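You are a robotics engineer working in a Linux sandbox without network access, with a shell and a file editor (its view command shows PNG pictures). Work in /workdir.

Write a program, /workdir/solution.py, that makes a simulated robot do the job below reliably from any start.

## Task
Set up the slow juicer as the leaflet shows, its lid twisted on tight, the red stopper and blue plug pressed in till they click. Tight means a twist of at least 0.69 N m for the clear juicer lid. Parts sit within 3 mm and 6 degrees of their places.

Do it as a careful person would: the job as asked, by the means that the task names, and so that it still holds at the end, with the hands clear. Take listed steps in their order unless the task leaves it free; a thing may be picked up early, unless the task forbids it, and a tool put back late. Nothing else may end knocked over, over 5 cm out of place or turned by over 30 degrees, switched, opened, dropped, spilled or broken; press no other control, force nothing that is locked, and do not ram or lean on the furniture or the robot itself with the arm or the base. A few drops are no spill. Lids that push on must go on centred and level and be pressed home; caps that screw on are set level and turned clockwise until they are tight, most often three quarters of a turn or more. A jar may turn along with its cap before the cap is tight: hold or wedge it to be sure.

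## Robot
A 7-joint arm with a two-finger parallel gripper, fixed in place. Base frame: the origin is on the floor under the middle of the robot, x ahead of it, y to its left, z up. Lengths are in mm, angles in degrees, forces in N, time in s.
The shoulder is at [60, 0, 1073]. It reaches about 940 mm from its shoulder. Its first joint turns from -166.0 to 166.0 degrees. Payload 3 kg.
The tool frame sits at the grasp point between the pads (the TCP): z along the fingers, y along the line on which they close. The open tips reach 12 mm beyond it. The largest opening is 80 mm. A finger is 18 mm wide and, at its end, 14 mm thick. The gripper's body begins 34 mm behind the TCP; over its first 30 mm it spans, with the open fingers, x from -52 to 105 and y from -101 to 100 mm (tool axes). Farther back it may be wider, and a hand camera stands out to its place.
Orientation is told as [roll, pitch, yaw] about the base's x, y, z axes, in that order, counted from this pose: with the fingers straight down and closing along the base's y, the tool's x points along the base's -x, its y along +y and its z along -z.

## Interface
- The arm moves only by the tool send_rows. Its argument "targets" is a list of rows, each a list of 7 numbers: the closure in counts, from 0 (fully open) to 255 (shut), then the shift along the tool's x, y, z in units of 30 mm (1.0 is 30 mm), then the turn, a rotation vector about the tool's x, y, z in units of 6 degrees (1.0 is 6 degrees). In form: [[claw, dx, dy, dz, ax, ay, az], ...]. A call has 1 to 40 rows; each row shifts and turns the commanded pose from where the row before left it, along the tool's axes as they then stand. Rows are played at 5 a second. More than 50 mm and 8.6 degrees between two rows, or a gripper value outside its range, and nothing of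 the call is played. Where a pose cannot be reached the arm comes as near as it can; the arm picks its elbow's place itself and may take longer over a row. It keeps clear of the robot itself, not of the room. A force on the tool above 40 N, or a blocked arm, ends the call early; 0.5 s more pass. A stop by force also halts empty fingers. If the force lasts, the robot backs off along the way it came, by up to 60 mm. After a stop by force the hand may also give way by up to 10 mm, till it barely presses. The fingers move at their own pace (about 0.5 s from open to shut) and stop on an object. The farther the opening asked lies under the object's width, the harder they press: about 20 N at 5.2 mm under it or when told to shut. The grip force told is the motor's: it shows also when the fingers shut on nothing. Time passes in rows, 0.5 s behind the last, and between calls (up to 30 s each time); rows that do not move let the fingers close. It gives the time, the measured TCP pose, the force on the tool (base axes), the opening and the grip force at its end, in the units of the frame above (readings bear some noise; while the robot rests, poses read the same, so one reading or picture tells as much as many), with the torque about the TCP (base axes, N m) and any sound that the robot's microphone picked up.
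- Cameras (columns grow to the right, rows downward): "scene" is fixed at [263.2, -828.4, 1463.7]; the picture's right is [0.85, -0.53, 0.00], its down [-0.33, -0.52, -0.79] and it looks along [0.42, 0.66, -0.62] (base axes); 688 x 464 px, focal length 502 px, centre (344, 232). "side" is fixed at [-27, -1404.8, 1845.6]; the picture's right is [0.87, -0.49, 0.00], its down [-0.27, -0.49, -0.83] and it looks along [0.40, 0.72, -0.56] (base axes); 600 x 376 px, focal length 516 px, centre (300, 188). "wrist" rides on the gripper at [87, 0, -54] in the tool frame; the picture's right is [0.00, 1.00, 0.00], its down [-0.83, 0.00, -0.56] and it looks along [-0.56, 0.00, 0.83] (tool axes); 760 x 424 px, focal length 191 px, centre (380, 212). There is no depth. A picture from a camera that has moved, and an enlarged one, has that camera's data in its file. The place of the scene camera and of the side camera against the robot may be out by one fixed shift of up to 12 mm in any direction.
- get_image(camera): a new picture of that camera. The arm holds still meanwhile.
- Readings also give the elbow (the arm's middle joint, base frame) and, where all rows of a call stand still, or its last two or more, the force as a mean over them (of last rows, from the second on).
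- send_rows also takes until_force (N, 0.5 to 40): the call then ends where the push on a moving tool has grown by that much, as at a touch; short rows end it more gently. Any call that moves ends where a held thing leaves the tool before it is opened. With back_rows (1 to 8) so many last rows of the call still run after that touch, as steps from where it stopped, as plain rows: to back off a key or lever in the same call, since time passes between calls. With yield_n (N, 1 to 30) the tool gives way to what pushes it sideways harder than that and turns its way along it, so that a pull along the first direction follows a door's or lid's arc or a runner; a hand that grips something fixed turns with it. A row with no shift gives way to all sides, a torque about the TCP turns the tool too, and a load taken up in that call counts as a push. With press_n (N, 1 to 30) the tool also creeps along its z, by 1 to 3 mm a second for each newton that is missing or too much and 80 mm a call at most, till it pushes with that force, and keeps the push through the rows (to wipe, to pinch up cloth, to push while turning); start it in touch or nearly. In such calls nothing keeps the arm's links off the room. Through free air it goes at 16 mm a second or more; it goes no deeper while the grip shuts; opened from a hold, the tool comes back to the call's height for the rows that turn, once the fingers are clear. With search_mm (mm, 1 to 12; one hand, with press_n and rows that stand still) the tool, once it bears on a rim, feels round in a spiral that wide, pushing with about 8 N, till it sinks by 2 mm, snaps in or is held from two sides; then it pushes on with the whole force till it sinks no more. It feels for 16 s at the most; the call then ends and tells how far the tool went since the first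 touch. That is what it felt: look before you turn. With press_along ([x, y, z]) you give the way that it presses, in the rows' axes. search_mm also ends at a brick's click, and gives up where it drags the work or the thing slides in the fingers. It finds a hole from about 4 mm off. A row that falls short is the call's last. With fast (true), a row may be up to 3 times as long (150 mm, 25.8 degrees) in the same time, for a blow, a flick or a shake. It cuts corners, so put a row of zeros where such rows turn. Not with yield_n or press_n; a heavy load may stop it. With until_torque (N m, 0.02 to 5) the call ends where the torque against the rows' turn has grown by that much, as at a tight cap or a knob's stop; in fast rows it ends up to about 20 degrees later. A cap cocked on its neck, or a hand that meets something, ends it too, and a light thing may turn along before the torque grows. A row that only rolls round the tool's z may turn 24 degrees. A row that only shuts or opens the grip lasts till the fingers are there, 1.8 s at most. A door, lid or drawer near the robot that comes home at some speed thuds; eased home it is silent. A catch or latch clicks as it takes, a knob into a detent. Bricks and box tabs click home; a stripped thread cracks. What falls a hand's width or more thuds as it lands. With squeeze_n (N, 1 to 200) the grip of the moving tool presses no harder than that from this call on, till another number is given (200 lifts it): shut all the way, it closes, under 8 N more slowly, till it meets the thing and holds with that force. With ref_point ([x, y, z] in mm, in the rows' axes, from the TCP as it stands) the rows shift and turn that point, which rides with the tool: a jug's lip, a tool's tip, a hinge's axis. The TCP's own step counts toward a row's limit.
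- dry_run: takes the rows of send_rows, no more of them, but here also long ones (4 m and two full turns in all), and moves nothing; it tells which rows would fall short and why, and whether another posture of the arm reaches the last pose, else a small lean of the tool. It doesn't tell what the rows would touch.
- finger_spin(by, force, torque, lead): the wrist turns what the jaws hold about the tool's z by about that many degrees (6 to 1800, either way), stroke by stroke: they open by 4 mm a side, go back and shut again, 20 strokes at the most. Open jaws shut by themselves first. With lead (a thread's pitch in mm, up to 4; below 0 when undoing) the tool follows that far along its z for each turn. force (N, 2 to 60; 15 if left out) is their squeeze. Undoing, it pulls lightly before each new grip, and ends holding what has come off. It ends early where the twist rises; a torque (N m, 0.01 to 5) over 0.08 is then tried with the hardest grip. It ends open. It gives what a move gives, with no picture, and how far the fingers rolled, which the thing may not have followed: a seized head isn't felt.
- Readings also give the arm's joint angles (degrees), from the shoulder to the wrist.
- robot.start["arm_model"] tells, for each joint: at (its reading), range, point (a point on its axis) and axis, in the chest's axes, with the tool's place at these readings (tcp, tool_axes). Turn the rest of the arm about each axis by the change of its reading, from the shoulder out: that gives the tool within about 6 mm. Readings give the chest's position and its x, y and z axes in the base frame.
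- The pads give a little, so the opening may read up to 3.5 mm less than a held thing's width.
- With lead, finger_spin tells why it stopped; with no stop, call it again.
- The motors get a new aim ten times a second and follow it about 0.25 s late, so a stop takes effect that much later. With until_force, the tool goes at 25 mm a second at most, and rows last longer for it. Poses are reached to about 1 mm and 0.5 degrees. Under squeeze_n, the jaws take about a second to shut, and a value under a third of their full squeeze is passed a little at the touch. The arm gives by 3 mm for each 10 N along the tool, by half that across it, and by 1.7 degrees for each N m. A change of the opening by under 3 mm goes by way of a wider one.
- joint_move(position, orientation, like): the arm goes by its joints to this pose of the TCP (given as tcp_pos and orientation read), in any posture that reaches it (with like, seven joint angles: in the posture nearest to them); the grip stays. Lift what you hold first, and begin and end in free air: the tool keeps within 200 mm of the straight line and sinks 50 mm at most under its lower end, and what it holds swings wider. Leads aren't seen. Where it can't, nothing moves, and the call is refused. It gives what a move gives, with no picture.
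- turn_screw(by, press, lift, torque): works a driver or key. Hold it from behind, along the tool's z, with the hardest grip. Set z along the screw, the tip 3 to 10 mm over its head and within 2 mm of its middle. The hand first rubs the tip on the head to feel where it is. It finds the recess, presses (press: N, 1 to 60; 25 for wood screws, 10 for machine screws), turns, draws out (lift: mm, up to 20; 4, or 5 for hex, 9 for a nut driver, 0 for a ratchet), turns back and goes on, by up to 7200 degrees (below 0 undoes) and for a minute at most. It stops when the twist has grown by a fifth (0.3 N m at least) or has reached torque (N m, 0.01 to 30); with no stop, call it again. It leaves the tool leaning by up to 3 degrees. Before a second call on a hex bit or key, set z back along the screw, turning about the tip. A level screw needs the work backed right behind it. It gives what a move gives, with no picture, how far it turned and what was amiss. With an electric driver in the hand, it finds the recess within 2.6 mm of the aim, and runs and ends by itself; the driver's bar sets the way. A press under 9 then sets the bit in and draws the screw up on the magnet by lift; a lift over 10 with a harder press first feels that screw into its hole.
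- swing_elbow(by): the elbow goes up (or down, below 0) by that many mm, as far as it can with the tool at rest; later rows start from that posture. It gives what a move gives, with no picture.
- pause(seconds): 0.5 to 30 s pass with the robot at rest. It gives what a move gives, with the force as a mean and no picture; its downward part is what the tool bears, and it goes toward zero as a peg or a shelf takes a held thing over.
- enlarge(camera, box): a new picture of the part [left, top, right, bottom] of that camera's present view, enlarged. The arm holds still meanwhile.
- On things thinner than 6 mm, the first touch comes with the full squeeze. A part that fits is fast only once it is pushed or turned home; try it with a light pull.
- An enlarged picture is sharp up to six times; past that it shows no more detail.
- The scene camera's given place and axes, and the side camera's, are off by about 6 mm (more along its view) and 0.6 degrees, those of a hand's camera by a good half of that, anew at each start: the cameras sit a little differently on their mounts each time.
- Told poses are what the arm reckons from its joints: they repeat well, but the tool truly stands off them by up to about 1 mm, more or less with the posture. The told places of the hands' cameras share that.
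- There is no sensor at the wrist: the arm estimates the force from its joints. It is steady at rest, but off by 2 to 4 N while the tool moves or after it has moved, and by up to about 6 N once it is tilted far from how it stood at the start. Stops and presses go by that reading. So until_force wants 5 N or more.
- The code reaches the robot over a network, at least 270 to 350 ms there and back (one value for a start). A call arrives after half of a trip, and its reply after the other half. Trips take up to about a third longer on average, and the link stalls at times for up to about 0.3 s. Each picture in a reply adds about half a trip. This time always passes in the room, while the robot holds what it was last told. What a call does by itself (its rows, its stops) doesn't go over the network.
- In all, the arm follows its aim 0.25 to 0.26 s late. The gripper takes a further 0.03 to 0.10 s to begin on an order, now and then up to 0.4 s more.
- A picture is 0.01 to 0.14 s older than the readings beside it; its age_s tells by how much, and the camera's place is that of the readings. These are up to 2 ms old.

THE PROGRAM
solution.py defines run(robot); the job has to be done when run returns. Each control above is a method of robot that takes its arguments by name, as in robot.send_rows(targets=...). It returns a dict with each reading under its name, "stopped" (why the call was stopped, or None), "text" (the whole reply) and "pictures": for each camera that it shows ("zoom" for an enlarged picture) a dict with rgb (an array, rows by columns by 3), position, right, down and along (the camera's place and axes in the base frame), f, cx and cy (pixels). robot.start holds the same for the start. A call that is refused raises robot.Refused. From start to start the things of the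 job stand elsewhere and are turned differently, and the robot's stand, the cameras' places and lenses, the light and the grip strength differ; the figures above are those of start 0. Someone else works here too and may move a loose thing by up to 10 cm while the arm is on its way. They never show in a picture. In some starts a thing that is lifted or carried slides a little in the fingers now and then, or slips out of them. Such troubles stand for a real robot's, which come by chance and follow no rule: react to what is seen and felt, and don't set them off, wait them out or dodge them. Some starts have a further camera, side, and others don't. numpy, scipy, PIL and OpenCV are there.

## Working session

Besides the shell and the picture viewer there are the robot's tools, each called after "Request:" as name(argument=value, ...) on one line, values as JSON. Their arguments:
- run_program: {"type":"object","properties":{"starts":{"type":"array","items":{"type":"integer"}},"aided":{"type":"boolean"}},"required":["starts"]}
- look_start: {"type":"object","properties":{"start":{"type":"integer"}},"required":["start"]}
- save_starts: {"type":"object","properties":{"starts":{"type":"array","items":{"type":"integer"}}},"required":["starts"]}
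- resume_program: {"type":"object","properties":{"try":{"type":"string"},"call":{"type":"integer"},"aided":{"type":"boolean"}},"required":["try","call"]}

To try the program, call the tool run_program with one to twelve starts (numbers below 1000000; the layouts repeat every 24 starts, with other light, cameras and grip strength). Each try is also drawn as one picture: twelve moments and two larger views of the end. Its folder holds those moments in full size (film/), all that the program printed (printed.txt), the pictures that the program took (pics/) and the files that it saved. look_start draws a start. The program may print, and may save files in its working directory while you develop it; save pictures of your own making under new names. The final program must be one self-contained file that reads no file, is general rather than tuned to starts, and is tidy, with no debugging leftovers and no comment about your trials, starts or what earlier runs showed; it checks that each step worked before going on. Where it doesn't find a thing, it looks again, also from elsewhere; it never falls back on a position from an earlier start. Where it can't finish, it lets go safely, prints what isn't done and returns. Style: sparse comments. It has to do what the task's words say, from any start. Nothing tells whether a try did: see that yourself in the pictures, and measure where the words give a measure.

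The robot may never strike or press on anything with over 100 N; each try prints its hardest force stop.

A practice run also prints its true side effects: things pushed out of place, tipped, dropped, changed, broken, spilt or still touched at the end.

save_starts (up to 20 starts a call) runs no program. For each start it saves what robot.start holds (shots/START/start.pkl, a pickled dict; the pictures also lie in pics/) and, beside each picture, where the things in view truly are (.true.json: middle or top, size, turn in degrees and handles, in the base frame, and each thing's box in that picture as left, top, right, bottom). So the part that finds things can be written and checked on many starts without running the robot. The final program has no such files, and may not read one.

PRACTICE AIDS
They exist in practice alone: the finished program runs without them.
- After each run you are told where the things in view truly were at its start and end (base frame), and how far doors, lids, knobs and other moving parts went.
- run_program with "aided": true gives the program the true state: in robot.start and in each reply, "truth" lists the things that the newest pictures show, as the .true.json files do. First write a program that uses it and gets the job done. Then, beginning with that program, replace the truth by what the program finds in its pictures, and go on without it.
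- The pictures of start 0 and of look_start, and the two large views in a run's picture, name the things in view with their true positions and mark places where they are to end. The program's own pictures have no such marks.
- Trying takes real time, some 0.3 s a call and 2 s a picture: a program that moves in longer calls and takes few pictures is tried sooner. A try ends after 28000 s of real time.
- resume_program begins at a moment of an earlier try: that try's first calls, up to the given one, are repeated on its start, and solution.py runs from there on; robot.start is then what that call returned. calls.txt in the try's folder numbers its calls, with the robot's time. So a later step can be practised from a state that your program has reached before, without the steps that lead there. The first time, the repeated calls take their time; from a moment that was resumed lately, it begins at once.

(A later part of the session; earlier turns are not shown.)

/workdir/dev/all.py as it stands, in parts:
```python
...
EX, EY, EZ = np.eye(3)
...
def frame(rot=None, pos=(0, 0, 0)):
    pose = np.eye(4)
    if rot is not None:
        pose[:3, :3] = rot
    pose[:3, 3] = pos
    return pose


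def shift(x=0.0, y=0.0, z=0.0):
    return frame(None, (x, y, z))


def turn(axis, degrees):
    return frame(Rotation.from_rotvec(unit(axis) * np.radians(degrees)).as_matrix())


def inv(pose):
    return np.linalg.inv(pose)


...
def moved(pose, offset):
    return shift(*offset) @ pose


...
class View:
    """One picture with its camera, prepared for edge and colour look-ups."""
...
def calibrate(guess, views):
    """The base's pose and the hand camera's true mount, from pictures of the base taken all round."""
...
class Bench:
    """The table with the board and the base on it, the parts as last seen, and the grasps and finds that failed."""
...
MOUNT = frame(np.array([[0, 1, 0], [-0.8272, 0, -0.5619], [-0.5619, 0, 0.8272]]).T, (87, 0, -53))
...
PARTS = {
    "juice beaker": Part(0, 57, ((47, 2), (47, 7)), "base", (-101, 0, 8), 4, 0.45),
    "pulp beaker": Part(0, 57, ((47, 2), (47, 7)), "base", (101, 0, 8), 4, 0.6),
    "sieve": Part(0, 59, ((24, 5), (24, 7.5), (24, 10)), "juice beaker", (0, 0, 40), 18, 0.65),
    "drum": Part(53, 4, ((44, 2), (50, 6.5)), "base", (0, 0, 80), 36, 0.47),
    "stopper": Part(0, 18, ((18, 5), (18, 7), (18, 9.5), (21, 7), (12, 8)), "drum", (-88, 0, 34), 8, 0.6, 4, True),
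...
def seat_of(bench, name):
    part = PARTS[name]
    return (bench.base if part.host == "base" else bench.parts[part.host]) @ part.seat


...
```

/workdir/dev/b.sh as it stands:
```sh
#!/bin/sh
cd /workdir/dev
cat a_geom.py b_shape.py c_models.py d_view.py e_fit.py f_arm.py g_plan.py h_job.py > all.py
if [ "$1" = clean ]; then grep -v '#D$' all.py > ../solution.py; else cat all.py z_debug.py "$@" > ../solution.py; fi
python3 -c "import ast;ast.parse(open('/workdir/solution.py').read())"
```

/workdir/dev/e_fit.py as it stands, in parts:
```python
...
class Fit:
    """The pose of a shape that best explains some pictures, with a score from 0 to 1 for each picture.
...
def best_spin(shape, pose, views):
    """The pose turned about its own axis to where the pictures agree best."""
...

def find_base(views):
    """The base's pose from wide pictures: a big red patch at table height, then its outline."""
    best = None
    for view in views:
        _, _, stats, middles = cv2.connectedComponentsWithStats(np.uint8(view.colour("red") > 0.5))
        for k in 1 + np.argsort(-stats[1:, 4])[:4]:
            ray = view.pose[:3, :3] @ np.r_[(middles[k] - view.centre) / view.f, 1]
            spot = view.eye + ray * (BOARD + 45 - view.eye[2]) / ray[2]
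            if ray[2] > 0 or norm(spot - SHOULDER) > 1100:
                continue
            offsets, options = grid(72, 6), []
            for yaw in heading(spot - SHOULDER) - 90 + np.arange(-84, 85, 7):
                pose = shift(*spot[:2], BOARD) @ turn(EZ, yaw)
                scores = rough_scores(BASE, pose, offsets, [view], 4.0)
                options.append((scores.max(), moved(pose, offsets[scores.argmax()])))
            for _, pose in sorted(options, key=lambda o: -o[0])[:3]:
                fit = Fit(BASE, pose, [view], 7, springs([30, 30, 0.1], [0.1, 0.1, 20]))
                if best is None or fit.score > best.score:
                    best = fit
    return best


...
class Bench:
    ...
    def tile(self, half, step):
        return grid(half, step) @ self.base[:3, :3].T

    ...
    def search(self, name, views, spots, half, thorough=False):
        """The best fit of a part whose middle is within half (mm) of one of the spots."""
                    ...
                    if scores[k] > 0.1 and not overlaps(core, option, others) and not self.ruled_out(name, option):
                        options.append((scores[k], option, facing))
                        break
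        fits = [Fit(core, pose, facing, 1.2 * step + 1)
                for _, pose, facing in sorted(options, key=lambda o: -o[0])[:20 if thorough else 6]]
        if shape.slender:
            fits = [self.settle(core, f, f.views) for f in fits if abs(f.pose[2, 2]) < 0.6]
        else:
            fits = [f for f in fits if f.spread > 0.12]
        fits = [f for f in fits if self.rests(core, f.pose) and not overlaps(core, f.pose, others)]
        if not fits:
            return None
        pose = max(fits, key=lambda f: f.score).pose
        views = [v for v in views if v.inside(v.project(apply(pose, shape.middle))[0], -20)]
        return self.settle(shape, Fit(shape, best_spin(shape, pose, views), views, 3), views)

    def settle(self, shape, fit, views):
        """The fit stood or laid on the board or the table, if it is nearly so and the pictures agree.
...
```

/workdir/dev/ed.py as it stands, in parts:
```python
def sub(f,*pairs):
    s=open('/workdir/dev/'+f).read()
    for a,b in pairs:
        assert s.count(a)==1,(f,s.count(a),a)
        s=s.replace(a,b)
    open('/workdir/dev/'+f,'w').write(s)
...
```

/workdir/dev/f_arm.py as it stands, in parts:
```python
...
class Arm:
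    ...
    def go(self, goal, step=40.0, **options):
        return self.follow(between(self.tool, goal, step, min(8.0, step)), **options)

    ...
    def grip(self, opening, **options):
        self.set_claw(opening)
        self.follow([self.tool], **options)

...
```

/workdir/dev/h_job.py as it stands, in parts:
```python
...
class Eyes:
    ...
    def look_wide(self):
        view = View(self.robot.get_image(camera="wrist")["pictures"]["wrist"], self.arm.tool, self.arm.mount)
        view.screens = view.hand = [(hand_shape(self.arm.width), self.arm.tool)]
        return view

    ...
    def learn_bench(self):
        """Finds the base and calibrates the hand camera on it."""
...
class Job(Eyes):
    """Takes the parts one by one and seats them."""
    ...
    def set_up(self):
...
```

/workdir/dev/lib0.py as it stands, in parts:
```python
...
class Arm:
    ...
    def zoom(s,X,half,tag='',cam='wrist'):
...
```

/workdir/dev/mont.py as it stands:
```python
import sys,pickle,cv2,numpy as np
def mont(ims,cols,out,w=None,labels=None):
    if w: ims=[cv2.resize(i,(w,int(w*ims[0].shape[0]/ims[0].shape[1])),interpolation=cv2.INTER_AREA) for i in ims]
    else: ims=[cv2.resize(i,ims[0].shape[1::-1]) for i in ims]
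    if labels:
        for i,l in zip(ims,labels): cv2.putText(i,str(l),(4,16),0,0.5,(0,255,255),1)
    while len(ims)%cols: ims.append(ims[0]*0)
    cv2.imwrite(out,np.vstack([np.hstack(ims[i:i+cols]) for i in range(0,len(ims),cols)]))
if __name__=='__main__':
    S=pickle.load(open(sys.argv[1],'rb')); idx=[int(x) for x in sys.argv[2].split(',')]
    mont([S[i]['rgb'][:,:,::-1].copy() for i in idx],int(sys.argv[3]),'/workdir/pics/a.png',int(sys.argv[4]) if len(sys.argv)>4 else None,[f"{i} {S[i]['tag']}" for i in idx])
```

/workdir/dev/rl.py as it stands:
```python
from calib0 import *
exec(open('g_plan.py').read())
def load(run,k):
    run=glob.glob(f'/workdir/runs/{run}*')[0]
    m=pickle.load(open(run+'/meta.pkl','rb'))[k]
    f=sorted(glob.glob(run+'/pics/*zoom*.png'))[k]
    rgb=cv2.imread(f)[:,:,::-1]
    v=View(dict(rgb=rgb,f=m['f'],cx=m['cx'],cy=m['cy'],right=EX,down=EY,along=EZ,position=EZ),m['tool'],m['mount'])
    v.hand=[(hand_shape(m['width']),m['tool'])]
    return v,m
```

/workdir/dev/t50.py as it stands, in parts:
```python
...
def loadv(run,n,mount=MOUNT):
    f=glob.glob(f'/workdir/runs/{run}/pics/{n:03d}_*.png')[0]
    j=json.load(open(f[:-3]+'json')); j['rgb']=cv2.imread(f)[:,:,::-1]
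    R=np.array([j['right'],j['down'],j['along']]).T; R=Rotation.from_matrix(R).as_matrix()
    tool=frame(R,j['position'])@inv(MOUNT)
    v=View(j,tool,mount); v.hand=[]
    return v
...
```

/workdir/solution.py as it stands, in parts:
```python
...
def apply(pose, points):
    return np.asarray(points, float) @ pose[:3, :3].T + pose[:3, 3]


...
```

```bash
cd /workdir/dev; cp ../solution.py keep/solution_049.py; cat ed.py; cat > /tmp/e.py <<'E'
from ed import *
sub('e_fit.py','''            fits = [f for f in fits if f.spread > 0.12]
''','''            fits = [f for f in fits if f.spread > 0.12 or shape.marks and abs(f.pose[2, 2]) < 0.5 and f.score > 0.25
                    and with_marks(shape, f.pose, f.views).spread > 0.12]
''')
sub('e_fit.py','''        return self.settle(shape, Fit(shape, best_spin(shape, pose, views), views, 3), views)
''','''        return self.settle(shape, with_marks(shape, pose, views), views)
''')
sub('e_fit.py','''def find_base(views):
''','''def with_marks(shape, pose, views):
    """The fit of a whole shape, from a pose of its round core."""
    return Fit(shape, best_spin(shape, pose, views), views, 3)


def find_base(views):
''')
E
PYTHONPATH=. python3 /tmp/e.py; ./b.sh clean; cat >> t50.py <<'E'
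    if f: print(f.spread)
    for ns_ in ((250,252,254),(254,256),(266,268),(247,),(250,)):
        views=[loadv(run,n,mount) for n in ns_]
        f=bench.search('wiper',views,spot+bench.tile(100,100),50,True)
        print(ns_,f and (round(f.score,2),round(f.spread,2),apply(f.pose,sh.middle),f.pose[:3,2]))
E
python3 t50.py; cat x5.py
```

```text
def sub(f,*pairs):
    s=open('/workdir/dev/'+f).read()
    for a,b in pairs:
        assert s.count(a)==1,(f,s.count(a),a)
        s=s.replace(a,b)
    open('/workdir/dev/'+f,'w').write(s)
def span(f,a,b,new):
    s=open('/workdir/dev/'+f).read(); assert s.count(a)==1,(s.count(a),a)
    i=s.index(a); j=s.index(b,i) if b else len(s); open('/workdir/dev/'+f,'w').write(s[:i]+new+s[j:])
[542.3 513.6 762. ] [ 86.5  -2.9 -47.2]
40 0.27 0.035 [263.2 577.9 814. ] [79.3 60.7 -4.9] True False 2.9881512141465834
220 0.51 0.044 [262.  576.6 811.5] [-80.1 -59.9  -0.3] True False 2.2228540316598
None 5.651065111160278
(250, 252, 254) None
(254, 256) (0.06, np.float64(0.29), array([273. , 581.9, 804.9]), array([ 0. , -0.2,  1. ]))
(266, 268) (0.11, np.float64(0.13), array([216.6, 544.5, 811.4]), array([-0.8, -0.6, -0. ]))
(247,) None
(250,) None
TOPPLE=[("strainer",1),("hopper",1),("pulp beaker",1),("lid",0)]
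def run(robot):
    job=Job(robot)
    job.find_all(job.learn_bench()+job.survey())
    for name,head in TOPPLE:
        try:
            for stage in range(1+head):
                if stage: job.review(name)
                spots=open_spots(job.bench.changed({name:job.bench.parts[name]@turn(EX,90)}),name)
                if stage: goals=[moved(s@turn(EX,180),SHAPES[name].height*EZ) for s in spots]
                else: goals=laid_down(name,spots,(-80,80) if head else (-60,30,120,-150))
                move=plan_move(job.bench,name,goals)
                dbg("TOPPLE",name,stage,move.cost)
                if not move.name: break
                job.take(move); job.put(move)
        except Trouble as t:
            dbg("TOPPLE trouble",t); job.recover()
    for name,_ in TOPPLE:
        if name in job.bench.parts: job.lose(name,job.bench.parts[name][:3,3])
    job.learn_bench=lambda:[]; s=job.survey
    def once():
        job.survey=s; return []
    job.survey=once; job.find_all=lambda v:None
    try:
        job.set_up(); print("set up",job.lid_tight)
    except (Stuck,Trouble) as t: print("stopped",t,job.loose)Traceback (most recent call last):
  File "/tmp/e.py", line 2, in <module>
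    sub('e_fit.py','''            fits = [f for f in fits if f.spread > 0.12]
    ~~~^^^^^^^^^^^^^^^^^^^^^^^^^^^^^^^^^^^^^^^^^^^^^^^^^^^^^^^^^^^^^^^^^^^^^^
    ''','''            fits = [f for f in fits if f.spread > 0.12 or shape.marks and abs(f.pose[2, 2]) < 0.5 and f.score > 0.25
    ^^^^^^^^^^^^^^^^^^^^^^^^^^^^^^^^^^^^^^^^^^^^^^^^^^^^^^^^^^^^^^^^^^^^^^^^^^^^^^^^^^^^^^^^^^^^^^^^^^^^^^^^^^^^^^^^^^^^^^^^^^^
                        and with_marks(shape, f.pose, f.views).spread > 0.12]
                        ^^^^^^^^^^^^^^^^^^^^^^^^^^^^^^^^^^^^^^^^^^^^^^^^^^^^^
    ''')
    ^^^^
  File "/workdir/dev/ed.py", line 3, in sub
    for a,b in pairs:
        ^^^
ValueError: too many values to unpack (expected 2)
```

```bash
cd /workdir/dev; cat > /tmp/e.py <<'E'
from ed import *
sub('e_fit.py',('''            fits = [f for f in fits if f.spread > 0.12]
''','''            fits = [f for f in fits if f.spread > 0.12 or shape.marks and abs(f.pose[2, 2]) < 0.5 and f.score > 0.25
                    and with_marks(shape, f.pose, f.views).spread > 0.12]
'''),('''        return self.settle(shape, Fit(shape, best_spin(shape, pose, views), views, 3), views)
''','''        return self.settle(shape, with_marks(shape, pose, views), views)
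'''),('''def find_base(views):
''','''def with_marks(shape, pose, views):
    """The fit of a whole shape, from a pose of its round core."""
    return Fit(shape, best_spin(shape, pose, views), views, 3)


def find_base(views):
'''))
E
PYTHONPATH=. python3 /tmp/e.py; ./b.sh clean; python3 t50.py
```

```text
[542.3 513.6 762. ] [ 86.5  -2.9 -47.2]
40 0.27 0.035 [263.2 577.9 814. ] [79.3 60.7 -4.9] True False 2.9881512141465834
220 0.51 0.044 [262.  576.6 811.5] [-80.1 -59.9  -0.3] True False 2.2228540316598
(0.5415825832320069, array([262.1, 576.4, 811.9]), array([-0.8, -0.6, -0. ])) 6.2482850551605225
0.27447199883541595
(250, 252, 254) (0.54, np.float64(0.25), array([262.3, 576.2, 811.7]), array([-0.8, -0.6, -0. ]))
(254, 256) (0.55, np.float64(0.17), array([261.6, 576.3, 811.8]), array([-0.8, -0.6, -0. ]))
(266, 268) (0.52, np.float64(0.26), array([262.4, 576.4, 811.8]), array([-0.8, -0.6,  0. ]))
(247,) (0.56, np.float64(0.22), array([262. , 576.4, 811.9]), array([-0.8, -0.6, -0. ]))
(250,) (0.54, np.float64(0.3), array([262.4, 576.5, 811.8]), array([-0.8, -0.6, -0. ]))
```

```bash
cd /workdir/dev; cat > x6.py <<'E'
SEATED=["juice beaker","pulp beaker","sieve","drum","stopper","plug","seal"]
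def run(robot):
    job=Job(robot)
    a=job.arm
    a.grip(80); a.go(moved(a.tool,max(0,1080-a.tool[2,3])*EZ))
    job.spot_base=lambda:iter([(type('F',(),dict(score=1,pose=shift(543,515,762)@turn(EZ,-45))),[job.look_wide()])])
    views=job.learn_bench()
    for n in SEATED:
        job.bench.parts[n]=seat_of(job.bench,n); job.loose.remove(n)
    job.learn_bench=lambda:views
    try:
        job.set_up(); print("set up",job.lid_tight)
    except (Stuck,Trouble) as t: print("stopped",t,job.loose)
E
./b.sh x6.py; grep -n '#D$' h_job.py f_arm.py | cut -c1-220; cat q.sh
```

```text
h_job.py:48:        dbg_meta(self, view)  #D
h_job.py:59:        dbg("  travel err", dbg_pose(self.arm.tool, goal), "strain", float(strain(goal)), "elbow", np.array(self.arm.reply["elbow"]) - posture(self.arm.tool)[5], self.arm.reply["joint angles"])  #D
h_job.py:90:            dbg("base guess", fit and fit.score)  #D
h_job.py:101:                dbg("base", base[:3, 3], heading(base[:3, 0]), "mount", mount[:3, 3], Fit(BASE, base, views, 1.5).scores)  #D
h_job.py:116:                dbg("leaflet", fit.score, dbg_pose(fit.pose, self.bench.base))  #D
h_job.py:140:        dbg("locate", name, [f and round(f.score, 2) for f in fits], best and dbg_pose(best.pose, bench.base))  #D
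h_job.py:156:        for v in views[-5:]: dbg_view("survey", v, self.bench.things())  #D
h_job.py:185:                dbg("    check", other, fit.score / PARTS[other].usual, fit.seen[0])  #D
h_job.py:192:            dbg_view("review", views[0], bench.things())  #D
h_job.py:204:        dbg("  confirm", name, fit.scores / PARTS[name].usual, fit.seen, dbg_pose(fit.pose, pose)); dbg_view(name, views[-1], [(shape, fit.pose)])  #D
h_job.py:229:        dbg("  in hand", kept.score, slid.score, best.seen, "tool", inv(tool)[:3, :3] @ (best.pose - pose)[:3, 3], dbg_pose(best.pose, pose), "SLID" * (best is slid))  #D
h_job.py:244:        dbg("  tip", self.touched, worth(best), dbg_pose(best, self.in_hand))  #D
h_job.py:253:        dbg("  beside", view.colour("orange")[rows, columns].mean())  #D
h_job.py:263:        dbg("  host", fit.score, fit.seen, dbg_pose(fit.pose, pose)); dbg_view(name + " hover", view, [(shape, fit.pose), (SHAPES[name], self.arm.tool @ self.in_hand)])  #D
h_job.py:284:        dbg("  seated", name, fit.score / usual, fit.seen, dbg_pose(fit.pose, seat)); dbg_view(name + " seated", views[0], [(shape, fit.pose)])  #D
h_job.py:289:            dbg("  seated again", name, fit.scores / usual, dbg_pose(fit.pose, seat)); dbg_view(name + " again", views[1], [(shape, fit.pose)])  #D
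h_job.py:326:        dbg("  grasp err", dbg_pose(arm.tool, grasp))  #D
h_job.py:379:            dbg("  down", probe, dbg_pose(arm.tool @ self.in_hand, goal))  #D
h_job.py:395:            dbg("  wiggle", degrees, arm.tool[2, 3] - end[2, 3])  #D
h_job.py:405:        dbg("  set in", dbg_pose(self.arm.tool @ self.in_hand, goal))  #D
h_job.py:418:        dbg("  press seal", arm.tool[2, 3] - end[2, 3])  #D
h_job.py:439:                dbg("  click", force, arm.heard, arm.tool[2, 3] - end[2, 3], arm.reply["ft_force"])  #D
h_job.py:497:            before = arm.tool  #D
h_job.py:500:            dbg("  twist", stroke, self.lid_tight, wrap(heading(before[:3, 0]) - heading(arm.tool[:3, 0]) - 150) + 150, arm.heard)  #D
h_job.py:536:        dbg("MOVE", move.name, move.final, move.cost, move.name and angle(move.hold.pose[:3, 2], -EZ), move.opening, "t", _N[0])  #D
h_job.py:557:                dbg("TROUBLE", trouble, "t", _N[0])  #D
f_arm.py:76:        dbg_reply(self, reply)  #D
#!/bin/sh
python3 /workdir/dev/s.py "$@" | sed -E 's/\[(tip False 0\.[3-9][0-9]* \[ ?-?0\. +-?0\. +-?[01]\.|beside 0.0|click 17 snap)[^]]*(\] t[^]]*)?\]//g; s/\[seated again (brush|seal)[^]]*\][^]]*\][^]]*\]//g; s/\/ stopped in row [0-9]+: the held thing left the tool[^[]*//g; s/ +/ /g'
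```

Request:
resume_program(try="049_start22", call=209)

```text
start 22: the program crashed; ended at 498 s after 11 calls; force stops 0; side effects: none; picture: runs/050_start22/film.png
truly, at the start (base frame, mm): clear juice beaker middle [321.0, 388.0, 786.0], turned -168.0 degrees; black pulp beaker middle [741.0, 164.0, 791.0], turned 53.0 degrees; green froth sieve middle [620.0, 276.0, 776.0], turned -54.0 degrees; clear juicing drum middle [430.0, 799.0, 788.0], turned -60.0 degrees; yellow shaft seal middle [497.0, 225.0, 764.0], turned -83.0 degrees; white wiper frame middle [157.0, 701.0, 794.0], turned 109.0 degrees; gold strainer basket middle [321.0, 610.0, 800.0], turned -66.0 degrees; brown auger middle [605.0, 151.0, 805.0], turned 50.0 degrees; red hopper middle [894.0, 212.0, 771.0], turned -100.0 degrees; black pusher middle [720.0, 23.0, 775.0], turned -137.0 degrees; orange cleaning brush middle [479.0, 352.0, 818.0], turned -45.0 degrees; clear juicer lid middle [762.0, 355.0, 810.0], turned 61.0 degrees; red spout stopper middle [414.0, 298.0, 762.0], turned -137.0 degrees; blue pulp plug middle [243.0, 510.0, 774.0], turned 123.0 degrees
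truly, at the end (base frame, mm): clear juice beaker middle [472.0, 587.0, 799.0], turned -86.0 degrees; black pulp beaker middle [615.0, 443.0, 799.0], turned 63.0 degrees; green froth sieve middle [472.0, 587.0, 824.0], turned 6.0 degrees; clear juicing drum middle [542.0, 516.0, 870.0], turned -46.0 degrees; yellow shaft seal middle [543.0, 515.0, 854.0], turned -158.0 degrees; white wiper frame middle [263.0, 578.0, 812.0], turned 127.0 degrees; gold strainer basket middle [321.0, 610.0, 800.0], turned -66.0 degrees; brown auger middle [605.0, 151.0, 805.0], turned 50.0 degrees; red hopper middle [894.0, 212.0, 771.0], turned -100.0 degrees; black pusher middle [720.0, 23.0, 775.0], turned -137.0 degrees; orange cleaning brush middle [479.0, 352.0, 818.0], turned -45.0 degrees; clear juicer lid middle [762.0, 355.0, 810.0], turned 61.0 degrees; red spout stopper middle [482.0, 579.0, 888.0], turned -48.0 degrees; blue pulp plug middle [603.0, 454.0, 888.0], turned -127.0 degrees; juicer motor base middle [543.0, 515.0, 820.0], turned -45.0 degrees; beige prep board middle [501.0, 472.0, 767.0], turned -45.0 degrees
Traceback (most recent call last):
  File "solution.py", line 1993, in run
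    views=job.learn_bench()
  File "solution.py", line 1487, in learn_bench
    raise Stuck("the motor base was not found")
<run_path>.Stuck: the motor base was not found
```

```bash
cd /workdir/runs/050_start22; cat log.txt | cut -c1-260; ls . pics
```

```text
    . 478.1 p [302.5, 613.3, 1091.4] F [-0.3, 0.2, -1.2] T [-0.1, -0.11, 0.04] w 0.0 24.3 | 1.59 times; it has an f, cx and cy of its own
    . 479.7 p [302.5, 613.2, 1091.7] F [-0.4, 0.2, -0.8] T [-0.12, -0.04, 0.04] w 79.6 0.0 | mean force: [-0.66, 0.27, -1.0]
    . 480.7 p [302.5, 613.2, 1091.7] F [-0.8, 0.2, -1.0] T [-0.12, -0.07, 0.04] w 79.6 0.0 | mean force: [-0.69, 0.17, -0.94]
base guess 1
    . 485.1 p [558.8, 496.9, 1063.0] F [0.5, 0.8, 0.5] T [-0.14, 0.24, 0.09] w 79.6 0.1 | 
  travel err d=[ 0.6 -0.3 -0.6] tilt=0.1 yaw=0.2 strain 0.53 elbow [-15.5  16.2  -1.6] [56.0, 29.7, -14.7, 78.9, 7.5, 72.3, 89.3]
    . 489.3 p [501.0, 469.5, 981.6] F [-0.3, -0.1, 0.0] T [0.03, 0.0, 0.11] w 79.6 0.1 | 
  travel err d=[-0.2 -0.5  0.4] tilt=0.3 yaw=0.0 strain 0.0 elbow [-3.6  3.7 -0. ] [49.7, 21.5, -3.2, 102.8, 1.1, 55.7, -0.7]
    . 493.4 p [523.3, 529.6, 1062.1] F [-0.4, 1.0, 0.4] T [-0.3, 0.04, -0.04] w 79.6 0.0 | 
  travel err d=[0.1 0.7 0.3] tilt=0.5 yaw=-0.3 strain 0.0 elbow [11.2 -9.4 -0.4] [41.6, 29.2, 9.3, 79.1, -4.3, 72.1, -91.0]
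    . 497.2 p [498.1, 466.9, 1068.8] F [0.2, 0.9, 0.0] T [-0.29, 0.2, -0.02] w 79.6 0.1 | 
  travel err d=[ 0.3  0.2 -0.5] tilt=0.5 yaw=0.1 strain 0.44 elbow [ 19.2 -17.1  -1.8] [27.7, 17.2, 21.7, 97.4, -7.4, 66.6, -175.2]
base [543.6 515.6 762. ] -44.54 mount [ 86.1  -3.4 -47.1] [0.3 0.3 0.3 0.3]
base [541.5 516.6 762. ] -44.68 mount [ 85.3  -0.4 -51.7] [0.1 0.1 0.2 0.1]
.:
calls.txt
film
film.png
log.txt
meta.pkl
pics
printed.txt
solution.py

pics:
246_zoom.json
246_zoom.png
249_wrist.json
249_wrist.png
251_zoom.json
251_zoom.png
253_zoom.json
253_zoom.png
256_zoom.json
256_zoom.png
258_zoom.json
258_zoom.png
```

```bash
cd /workdir/dev; cat > x6.py <<'E'
import glob,json
def _loadv(run,n,mount=MOUNT):
    f=glob.glob(f'/workdir/runs/{run}/pics/{n:03d}_*.png')[0]
    j=json.load(open(f[:-3]+'json')); j['rgb']=cv2.imread(f)[:,:,::-1]
    R=Rotation.from_matrix(np.array([j['right'],j['down'],j['along']]).T).as_matrix()
    return View(j,frame(R,j['position'])@inv(MOUNT),mount)
RUN,GUESS,COUNT='049_start22',shift(543,515,762)@turn(EZ,-45),7
def run(robot):
    job=Job(robot)
    a=job.arm
    a.grip(80); a.go(moved(a.tool,max(0,1080-a.tool[2,3])*EZ))
    ns=sorted(int(f.split('/')[-1][:3]) for f in glob.glob(f'/workdir/runs/{RUN}/pics/*zoom.png'))
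    base,a.mount=calibrate(GUESS,[_loadv(RUN,n) for n in ns[:4]])
    job.bench=Bench(base,base@shift(170,240,-12))
    for n in list(PARTS)[:COUNT]:
        job.bench.parts[n]=seat_of(job.bench,n); job.loose.remove(n)
    job.learn_bench=lambda:[]
    try:
        job.set_up(); print("set up",job.lid_tight)
    except (Stuck,Trouble) as t: print("stopped",t,job.loose)
E
./b.sh x6.py
```

```text
(no output)
```

Request:
resume_program(try="049_start22", call=209)

```text
start 22: the program ran to its end; ended at 1633 s after 320 calls; force stops 0; side effects: none; picture: runs/051_start22/film.png
truly, at the start (base frame, mm): clear juice beaker middle [321.0, 388.0, 786.0], turned -168.0 degrees; black pulp beaker middle [741.0, 164.0, 791.0], turned 53.0 degrees; green froth sieve middle [620.0, 276.0, 776.0], turned -54.0 degrees; clear juicing drum middle [430.0, 799.0, 788.0], turned -60.0 degrees; yellow shaft seal middle [497.0, 225.0, 764.0], turned -83.0 degrees; white wiper frame middle [157.0, 701.0, 794.0], turned 109.0 degrees; gold strainer basket middle [321.0, 610.0, 800.0], turned -66.0 degrees; brown auger middle [605.0, 151.0, 805.0], turned 50.0 degrees; red hopper middle [894.0, 212.0, 771.0], turned -100.0 degrees; black pusher middle [720.0, 23.0, 775.0], turned -137.0 degrees; orange cleaning brush middle [479.0, 352.0, 818.0], turned -45.0 degrees; clear juicer lid middle [762.0, 355.0, 810.0], turned 61.0 degrees; red spout stopper middle [414.0, 298.0, 762.0], turned -137.0 degrees; blue pulp plug middle [243.0, 510.0, 774.0], turned 123.0 degrees
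truly, at the end (base frame, mm): clear juice beaker middle [472.0, 587.0, 799.0], turned -86.0 degrees; black pulp beaker middle [615.0, 443.0, 799.0], turned 63.0 degrees; green froth sieve middle [472.0, 587.0, 824.0], turned 6.0 degrees; clear juicing drum middle [542.0, 516.0, 870.0], turned -47.0 degrees; white wiper frame middle [542.0, 514.0, 880.0], turned 135.0 degrees; gold strainer basket middle [543.0, 514.0, 886.0], turned 115.0 degrees; brown auger middle [543.0, 515.0, 903.0], turned 82.0 degrees; red hopper middle [542.0, 514.0, 991.0], turned -108.0 degrees; black pusher middle [545.0, 392.0, 786.0], turned 131.0 degrees; orange cleaning brush middle [479.0, 352.0, 818.0], turned -45.0 degrees; clear juicer lid middle [542.0, 515.0, 936.0], turned -2.0 degrees; red spout stopper middle [482.0, 579.0, 888.0], turned -48.0 degrees; blue pulp plug middle [601.0, 452.0, 888.0], turned -128.0 degrees; juicer motor base middle [543.0, 515.0, 820.0], turned -45.0 degrees; beige prep board middle [501.0, 472.0, 767.0], turned -45.0 degrees
stopped the hand cannot get at the pusher ['pusher', 'brush']
```

```bash
cd /workdir/dev; grep -v '^    \. \|view\|travel err\|check ' ../runs/051_start22/log.txt | cut -c1-190 | head -150
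```

```text
leaflet 0.33 d=[143.4 268.3 -12. ] tilt=0.0 yaw=-18.2
locate brush [0.46] d=[  67.7 -159.6    0. ] tilt=0.1 yaw=-0.0
locate hopper [None, 0.46] d=[460.4  34.8 -12.1] tilt=0.2 yaw=-0.0
locate strainer [None, 0.47] d=[-225.1  -89.4    0.2] tilt=0.0 yaw=0.0
locate auger [None, 0.39] d=[ 298.7 -212.6   -0. ] tilt=0.1 yaw=0.0
locate wiper [None, 0.14, 0.5] d=[-237.6 -120.5   50. ] tilt=90.1 yaw=-7.9
locate lid [None, 0.38] d=[266.5  42.8  -0.1] tilt=0.1 yaw=-0.0
locate pusher [None, 0.3, 0.52] d=[ 433.4 -218.5    7.4] tilt=81.6 yaw=-0.1
MOVE wiper True 10.12 32.0 23.3 t 530.6
  confirm wiper [0.8] [1.] d=[ 0.3  0.3 -0.7] tilt=0.3 yaw=-0.8
  confirm wiper [0.8 0.8] [1.  0.9] d=[0.1 0.1 0.1] tilt=0.0 yaw=1.2
  grasp err d=[ 0.1  0.4 -0.7] tilt=0.2 yaw=-0.1
  in hand 0.63 0.64 [0.8] tool [-0.3 -0.3 -0.2] d=[-0.5  0.   0. ] tilt=0.2 yaw=-0.7 
  host 0.24 [0.6] d=[-0.1 -0.4  0. ] tilt=0.0 yaw=0.0
  down (0, 0) d=[0.6 0.7 0.7] tilt=0.1 yaw=0.0
  seated wiper 1.1 [0.9] d=[-0.1  0.5 -0.2] tilt=0.0 yaw=-0.5
locate strainer [0.29, 0.65] d=[-224.3  -83.9   -0. ] tilt=0.0 yaw=0.0
MOVE strainer True 1.82 0.0 21.8 t 578.0
  confirm strainer [1.3] [1.] d=[-0.2  1.6 -0.1] tilt=0.1 yaw=-0.0
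  confirm strainer [1.3 1.4] [1. 1.] d=[ 0.1  0.2 -0.1] tilt=0.0 yaw=-0.0
  grasp err d=[-0.3 -0.6  0.2] tilt=0.4 yaw=-0.0
  in hand 0.63 0.63 [0.9] tool [0.3 0.1 0.2] d=[ 0.1  0.3 -0.2] tilt=0.1 yaw=-0.0 
  host 0.38 [0.4] d=[-0.1  0.1 -0. ] tilt=0.0 yaw=-0.0
  down (0, 0) d=[ 0.2 -1.3 -0.4] tilt=0.2 yaw=0.2
  seated strainer 1.16 [1.] d=[-0.3 -0.9 -0.1] tilt=0.2 yaw=0.0
MOVE auger True 1.17 0.0 42 t 621.4
  confirm auger [1.2] [1.] d=[2.9 0.8 0.1] tilt=0.4 yaw=-0.0
  confirm auger [1.2 1.3] [1. 1.] d=[-0.2  0.1  0. ] tilt=0.1 yaw=0.0
  grasp err d=[ 0.8 -0.2 -0.6] tilt=0.2 yaw=-0.0
  in hand 0.48 0.48 [1.] tool [0.1 0.4 0.1] d=[ 0.3 -0.3 -0.1] tilt=0.5 yaw=0.0 
  host 0.0 [0.] d=[ 0.1 -0.2 -0. ] tilt=0.0 yaw=-0.0
  down (0, 0) d=[-0.2  1.4 14.6] tilt=0.1 yaw=-0.1
  wiggle 36 3.0
  seated auger 1.1 [0.9] d=[-0.1  2.8  0.3] tilt=0.8 yaw=-0.0
  seated again auger [1.1 1.3] d=[ 0.4  2.  -0.6] tilt=0.1 yaw=0.0
MOVE lid True 1.38 10.0 66 t 675.2
  confirm lid [1.1] [1.] d=[ 2.  -0.9  0.1] tilt=0.2 yaw=-0.0
  confirm lid [1.1 1.1] [1. 1.] d=[-0.2 -0.1 -0.1] tilt=0.0 yaw=0.0
  grasp err d=[-0.5 -0.1  0.7] tilt=0.3 yaw=-0.0
  in hand 0.34 0.34 [1.] tool [-0.  -0.7 -0. ] d=[ 0.6 -0.2  0. ] tilt=0.4 yaw=0.0 
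  host 0.35 [0.3] d=[-0.   0.2  0. ] tilt=0.0 yaw=-0.0
  down (0, 0) d=[ 0.5  0.8 -0.2] tilt=0.5 yaw=-0.3
  seated lid 1.13 [0.8] d=[ 0.   0.2 -1. ] tilt=0.2 yaw=-0.0
  twist 0 True 83.5 
  seated lid 1.26 [0.8] d=[ 1.1  0.4 -0.1] tilt=0.1 yaw=0.0
MOVE hopper True 3.68 32.0 22 t 734.2
  confirm hopper [1.5] [1.] d=[2.5 0.1 0.1] tilt=0.2 yaw=0.0
  confirm hopper [1.5 1.6] [1.  0.9] d=[0.1 0.  0. ] tilt=0.0 yaw=-0.0
  grasp err d=[-0.2 -0.2  0.4] tilt=0.5 yaw=0.0
  in hand 0.69 0.69 [0.8] tool [-2.3  1.4  1.1] d=[-0.8 -1.8 -2.2] tilt=1.9 yaw=0.0 
  host 0.35 [0.5] d=[-0.3 -0.   0. ] tilt=0.0 yaw=0.0
  down (0, 0) d=[-0.2  0.1  0.3] tilt=0.4 yaw=-0.1
  seated hopper 1.44 [1.] d=[-0.8 -0.1  0. ] tilt=0.1 yaw=0.0
MOVE pusher True 5.52 45.0 44 t 772.3
  confirm pusher [1.1] [1.] d=[-0.1  0.   0.2] tilt=0.6 yaw=0.0
  confirm pusher [1.1 1.3] [1. 1.] d=[-0.1 -0.1  0. ] tilt=0.1 yaw=-0.0
  grasp err d=[0.8 0.3 0.7] tilt=0.1 yaw=-0.1
TROUBLE the pusher is not in the fingers t 796.3
locate pusher [None, 0.2, 0.16, 0.3] d=[  85.9 -123.2   19.4] tilt=80.1 yaw=80.7
locate pusher [None, 0.1, 0.0, 0.45] d=[  85.4 -123.6   19.4] tilt=81.7 yaw=80.0
MOVE None False inf None 80 t 821.5
TROUBLE the hand cannot get at the pusher t 821.5
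locate pusher [None, 0.19, 0.16, 0.29] d=[  86.1 -123.    19.4] tilt=79.9 yaw=80.8
locate pusher [None, 0.1, 0.0, 0.49] d=[  85.8 -122.4   16.2] tilt=81.0 yaw=80.6
MOVE None False inf None 80 t 872.8
TROUBLE the hand cannot get at the pusher t 872.8
locate pusher [None, 0.17, 0.26, 0.37] d=[  86.6 -122.7   15.6] tilt=80.6 yaw=98.7
locate pusher [None, None, 0.0, 0.46] d=[  85.9 -123.    19.4] tilt=81.6 yaw=80.1
MOVE None False inf None 80 t 923.3
TROUBLE the hand cannot get at the pusher t 923.3
locate pusher [None, 0.19, 0.23, 0.33] d=[  86.1 -123.2   19.3] tilt=79.8 yaw=81.0
locate pusher [None, 0.11, 0.0, 0.44] d=[  85.8 -123.4   19.4] tilt=81.8 yaw=97.9
MOVE None False inf None 80 t 974.1
TROUBLE the hand cannot get at the pusher t 974.1
locate pusher [None, 0.19, 0.24, 0.33] d=[  85.1 -123.1   19.3] tilt=79.6 yaw=80.8
locate pusher [None, None, 0.0, 0.44] d=[  84.8 -122.8   19.4] tilt=81.5 yaw=99.4
MOVE None False inf None 80 t 1024.7
TROUBLE the hand cannot get at the pusher t 1024.7
locate pusher [None, 0.17, 0.15, 0.31] d=[  86.2 -123.3   19.4] tilt=80.6 yaw=80.6
locate pusher [None, 0.08, 0.0, 0.46] d=[  85.8 -122.3   16.5] tilt=80.9 yaw=98.8
MOVE None False inf None 80 t 1075.5
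TROUBLE the hand cannot get at the pusher t 1075.5
locate pusher [None, 0.18, 0.18, 0.3] d=[  85.2 -123.2   19.4] tilt=79.9 yaw=80.8
locate pusher [None, 0.12, 0.0, 0.45] d=[  85.9 -123.4   19.4] tilt=81.7 yaw=79.9
MOVE None False inf None 80 t 1127.5
TROUBLE the hand cannot get at the pusher t 1127.5
locate pusher [None, 0.11, 0.13, 0.33] d=[  86.1 -123.2   19.4] tilt=79.9 yaw=80.8
locate pusher [None, 0.1, 0.0, 0.4] d=[  85.7 -123.    19.3] tilt=80.7 yaw=98.1
leaflet 0.65 d=[160.5 228.4 -12. ] tilt=0.0 yaw=-18.4
locate pusher [None, 0.25, 0.12, 0.31] d=[325.8 211.7  -0.4] tilt=22.2 yaw=89.4
locate pusher [None, None, 0.0, 0.12] d=[332.8 196.6  70.2] tilt=173.7 yaw=-179.9
locate pusher [None, 0.09, 0.12, 0.3] d=[  85.2 -123.2   19.1] tilt=81.0 yaw=80.2
locate pusher [None, 0.09, 0.0, 0.47] d=[  86.4 -122.7   16.6] tilt=81.0 yaw=80.5
MOVE None False inf None 80 t 1285.7
TROUBLE the hand cannot get at the pusher t 1285.7
locate pusher [None, 0.12, 0.35, 0.33] d=[ -0.7  -1.4 173.7] tilt=6.3 yaw=-9.5
locate pusher [None, None, 0.1, None] d=[-10.4   1.  189. ] tilt=19.7 yaw=-7.0
leaflet 0.65 d=[162.3 228.4 -12. ] tilt=0.0 yaw=-18.4
locate pusher [None, 0.32, 0.13, 0.3] d=[315.4 215.2  -0.9] tilt=24.4 yaw=89.6
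locate pusher [None, 0.1, 0.0, 0.15] d=[295.2 235.8  16.4] tilt=72.3 yaw=-42.0
locate pusher [None, 0.1, 0.15, 0.34] d=[  85.5 -122.7   17.1] tilt=80.8 yaw=99.2
MOVE None False inf None 80 t 1425.4
TROUBLE the hand cannot get at the pusher t 1425.4
locate pusher [None, 0.17, 0.29, 0.33] d=[  0.4  -4.4 178.5] tilt=10.1 yaw=-10.4
locate pusher [None, None, 0.13, None] d=[  5.   -6.1 185.3] tilt=7.3 yaw=-10.6
leaflet 0.66 d=[162.2 229.4 -12. ] tilt=0.0 yaw=-18.3
locate pusher [None, 0.27, 0.11, 0.3] d=[325.7 213.6  -1.8] tilt=23.0 yaw=89.5
locate pusher [None, 0.1, 0.0, 0.13] d=[328.4 197.   70. ] tilt=174.2 yaw=179.9
locate pusher [None, 0.1, 0.1, 0.3] d=[  85.1 -123.    19.2] tilt=81.2 yaw=80.3
locate pusher [None, None, 0.0, 0.44] d=[  85.9 -123.    19.4] tilt=81.5 yaw=80.2
MOVE None False inf None 80 t 1580.9
TROUBLE the hand cannot get at the pusher t 1580.9
locate pusher [None, 0.09, 0.15, 0.33] d=[  85.7 -122.6   19.3] tilt=79.8 yaw=80.8
locate pusher [None, 0.11, 0.0, 0.47] d=[  84.9 -123.5   19.4] tilt=81.8 yaw=79.9
MOVE None False inf None 80 t 1632.0
TROUBLE the hand cannot get at the pusher t 1632.0
```

View /workdir/runs/051_start22/film.png

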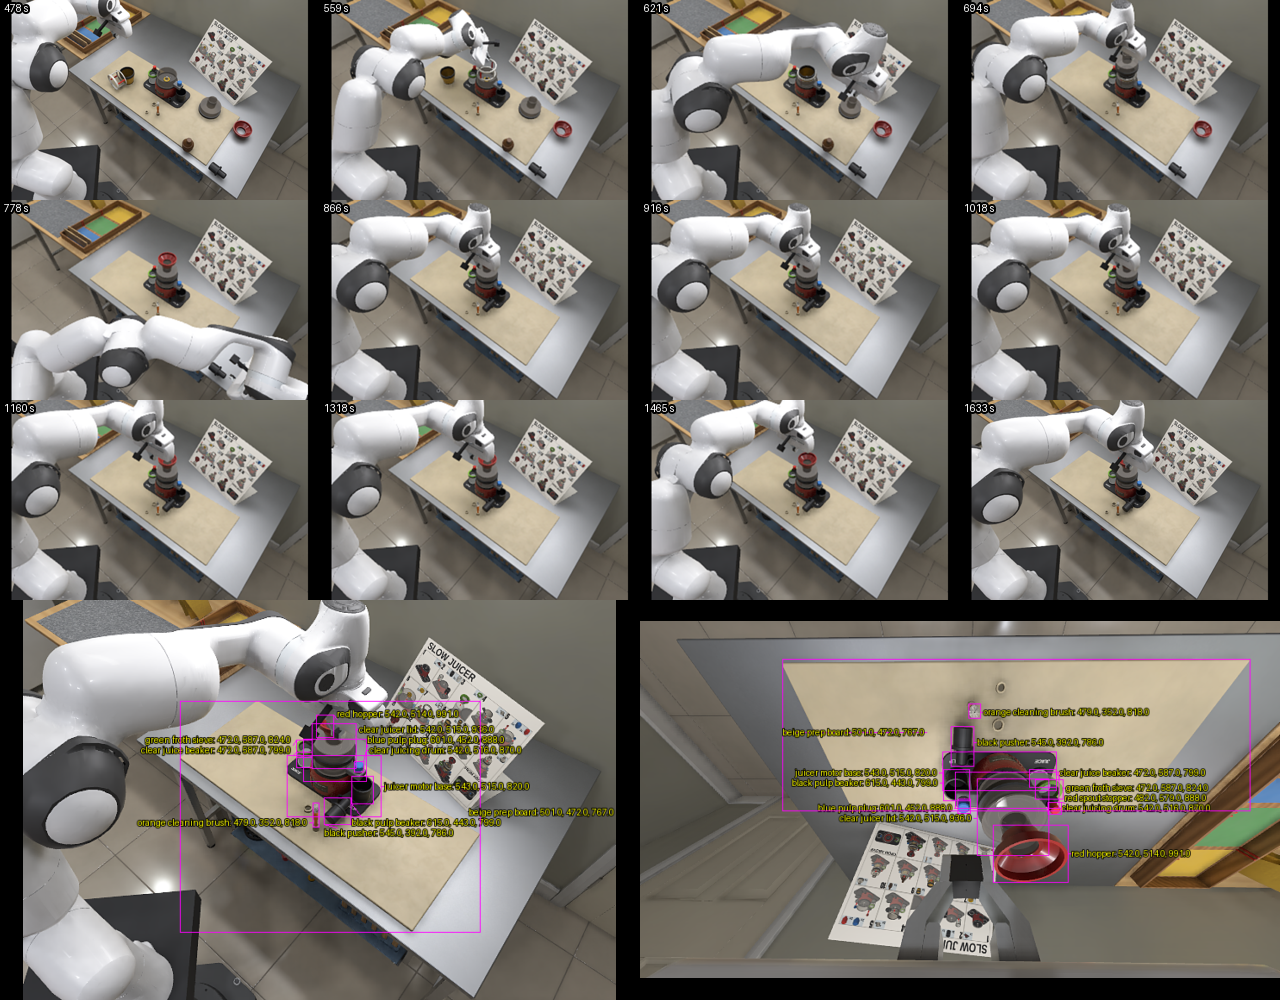

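```bash
cd /workdir/dev; cat t47.py | head -50; cat calib0.py | head -20
```

```text
from rl import *
import re,sys,time
r='043_start101'
M=pickle.load(open(glob.glob(f'/workdir/runs/{r}*')[0]+'/meta.pkl','rb'))
names=sys.argv[1].split(',') if len(sys.argv)>1 and sys.argv[1]!='all' else list(PARTS)
for name in names:
    name=name.replace('_',' ')
    m=[m for m in M if m['held']==name][0]
    shape=SHAPES[name]
    for label,rots in (('head',[turn(EX,180)]),('side',[turn(EZ,a)@turn(EY,shape.lying) for a in (0,90,180,270)])):
        out=[]
        for rot in rots:
            b=Bench(m['base'],m['leaflet'],m['parts']); del b.parts[name]
            b.parts[name]=m['parts'][name]
            spot=open_spots(b,'drum' if 0 else name)[0][:3,3] if name!='brush' else open_spots(b,name)[0][:3,3]
            pose=turn(EZ,heading(spot-SHOULDER))@rot@shift(*-shape.middle)
            pose=moved(pose,np.r_[spot[:2],b.ground(spot)]-apply(pose,shape.hull)[:,2].min()*EZ)
            b.parts[name]=pose; seq=[]; t0=time.time()
            for i in range(5):
                mv=plan_next(b,name,m['loose'])
                if not mv.name: seq.append('X'); break
                seq.append(f"{'' if mv.name==name else mv.name}{angle(mv.goal[:3,2],EZ):.0f}{'!' if mv.final else ''}({mv.cost:.0f})")
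                if mv.final: break
                b.parts[mv.name]=mv.goal
                if 50<angle(mv.goal[:3,2],EZ)<150:
                    ax=mv.goal[:3,2]; mid=apply(mv.goal,SHAPES[mv.name].middle); sh=SHAPES[mv.name]
                    p=turn(EZ,heading(ax))@turn(EY,sh.lying)@shift(*-sh.middle)
                    b.parts[mv.name]=moved(p,np.r_[mid[:2],b.ground(mid)]-apply(p,sh.hull)[:,2].min()*EZ)
            out.append('>'.join(seq)+f' {time.time()-t0:.0f}s')
        print(name,label,out,flush=True)
import sys,pickle
for f in ['a_geom','b_shape','c_models','d_view','e_fit','f_arm']: exec(open(f'/workdir/dev/{f}.py').read())
np.set_printoptions(precision=2,suppress=True,linewidth=200)
from mont import mont
def draw(v,items,col=(0,255,0),scale=1):
    im=cv2.resize(v.rgb[:,:,::-1],None,fx=scale,fy=scale,interpolation=cv2.INTER_CUBIC)
    for sh,T in items:
        _,px,n,_=v.edges(sh,T)
        for p in (px+.5)*scale-.5: cv2.circle(im,(int(p[0]*16),int(p[1]*16)),12,col,-1,cv2.LINE_AA,4)
    return im
NAMES={'clear juice beaker':'juice beaker','black pulp beaker':'pulp beaker','green froth sieve':'sieve','clear juicing drum':'drum','yellow shaft seal':'seal','white wiper frame':'wiper','gold strainer basket':'strainer','brown auger':'auger','red hopper':'hopper','black pusher':'pusher','orange cleaning brush':'brush','clear juicer lid':'lid','red spout stopper':'stopper','blue pulp plug':'plug'}
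import json,glob
def truth(s):
    th={}
    for f in glob.glob(f'/workdir/shots/{s}/pics/*.true.json'):
        for t in json.load(open(f))['things']: th[NAMES.get(t['name'],t['name'])]=t
    b=th['brush']; B=shift(*b['centre'][:2],762)@turn(EZ,b['yaw'])@shift(-70,160,0)
    return th,B
```

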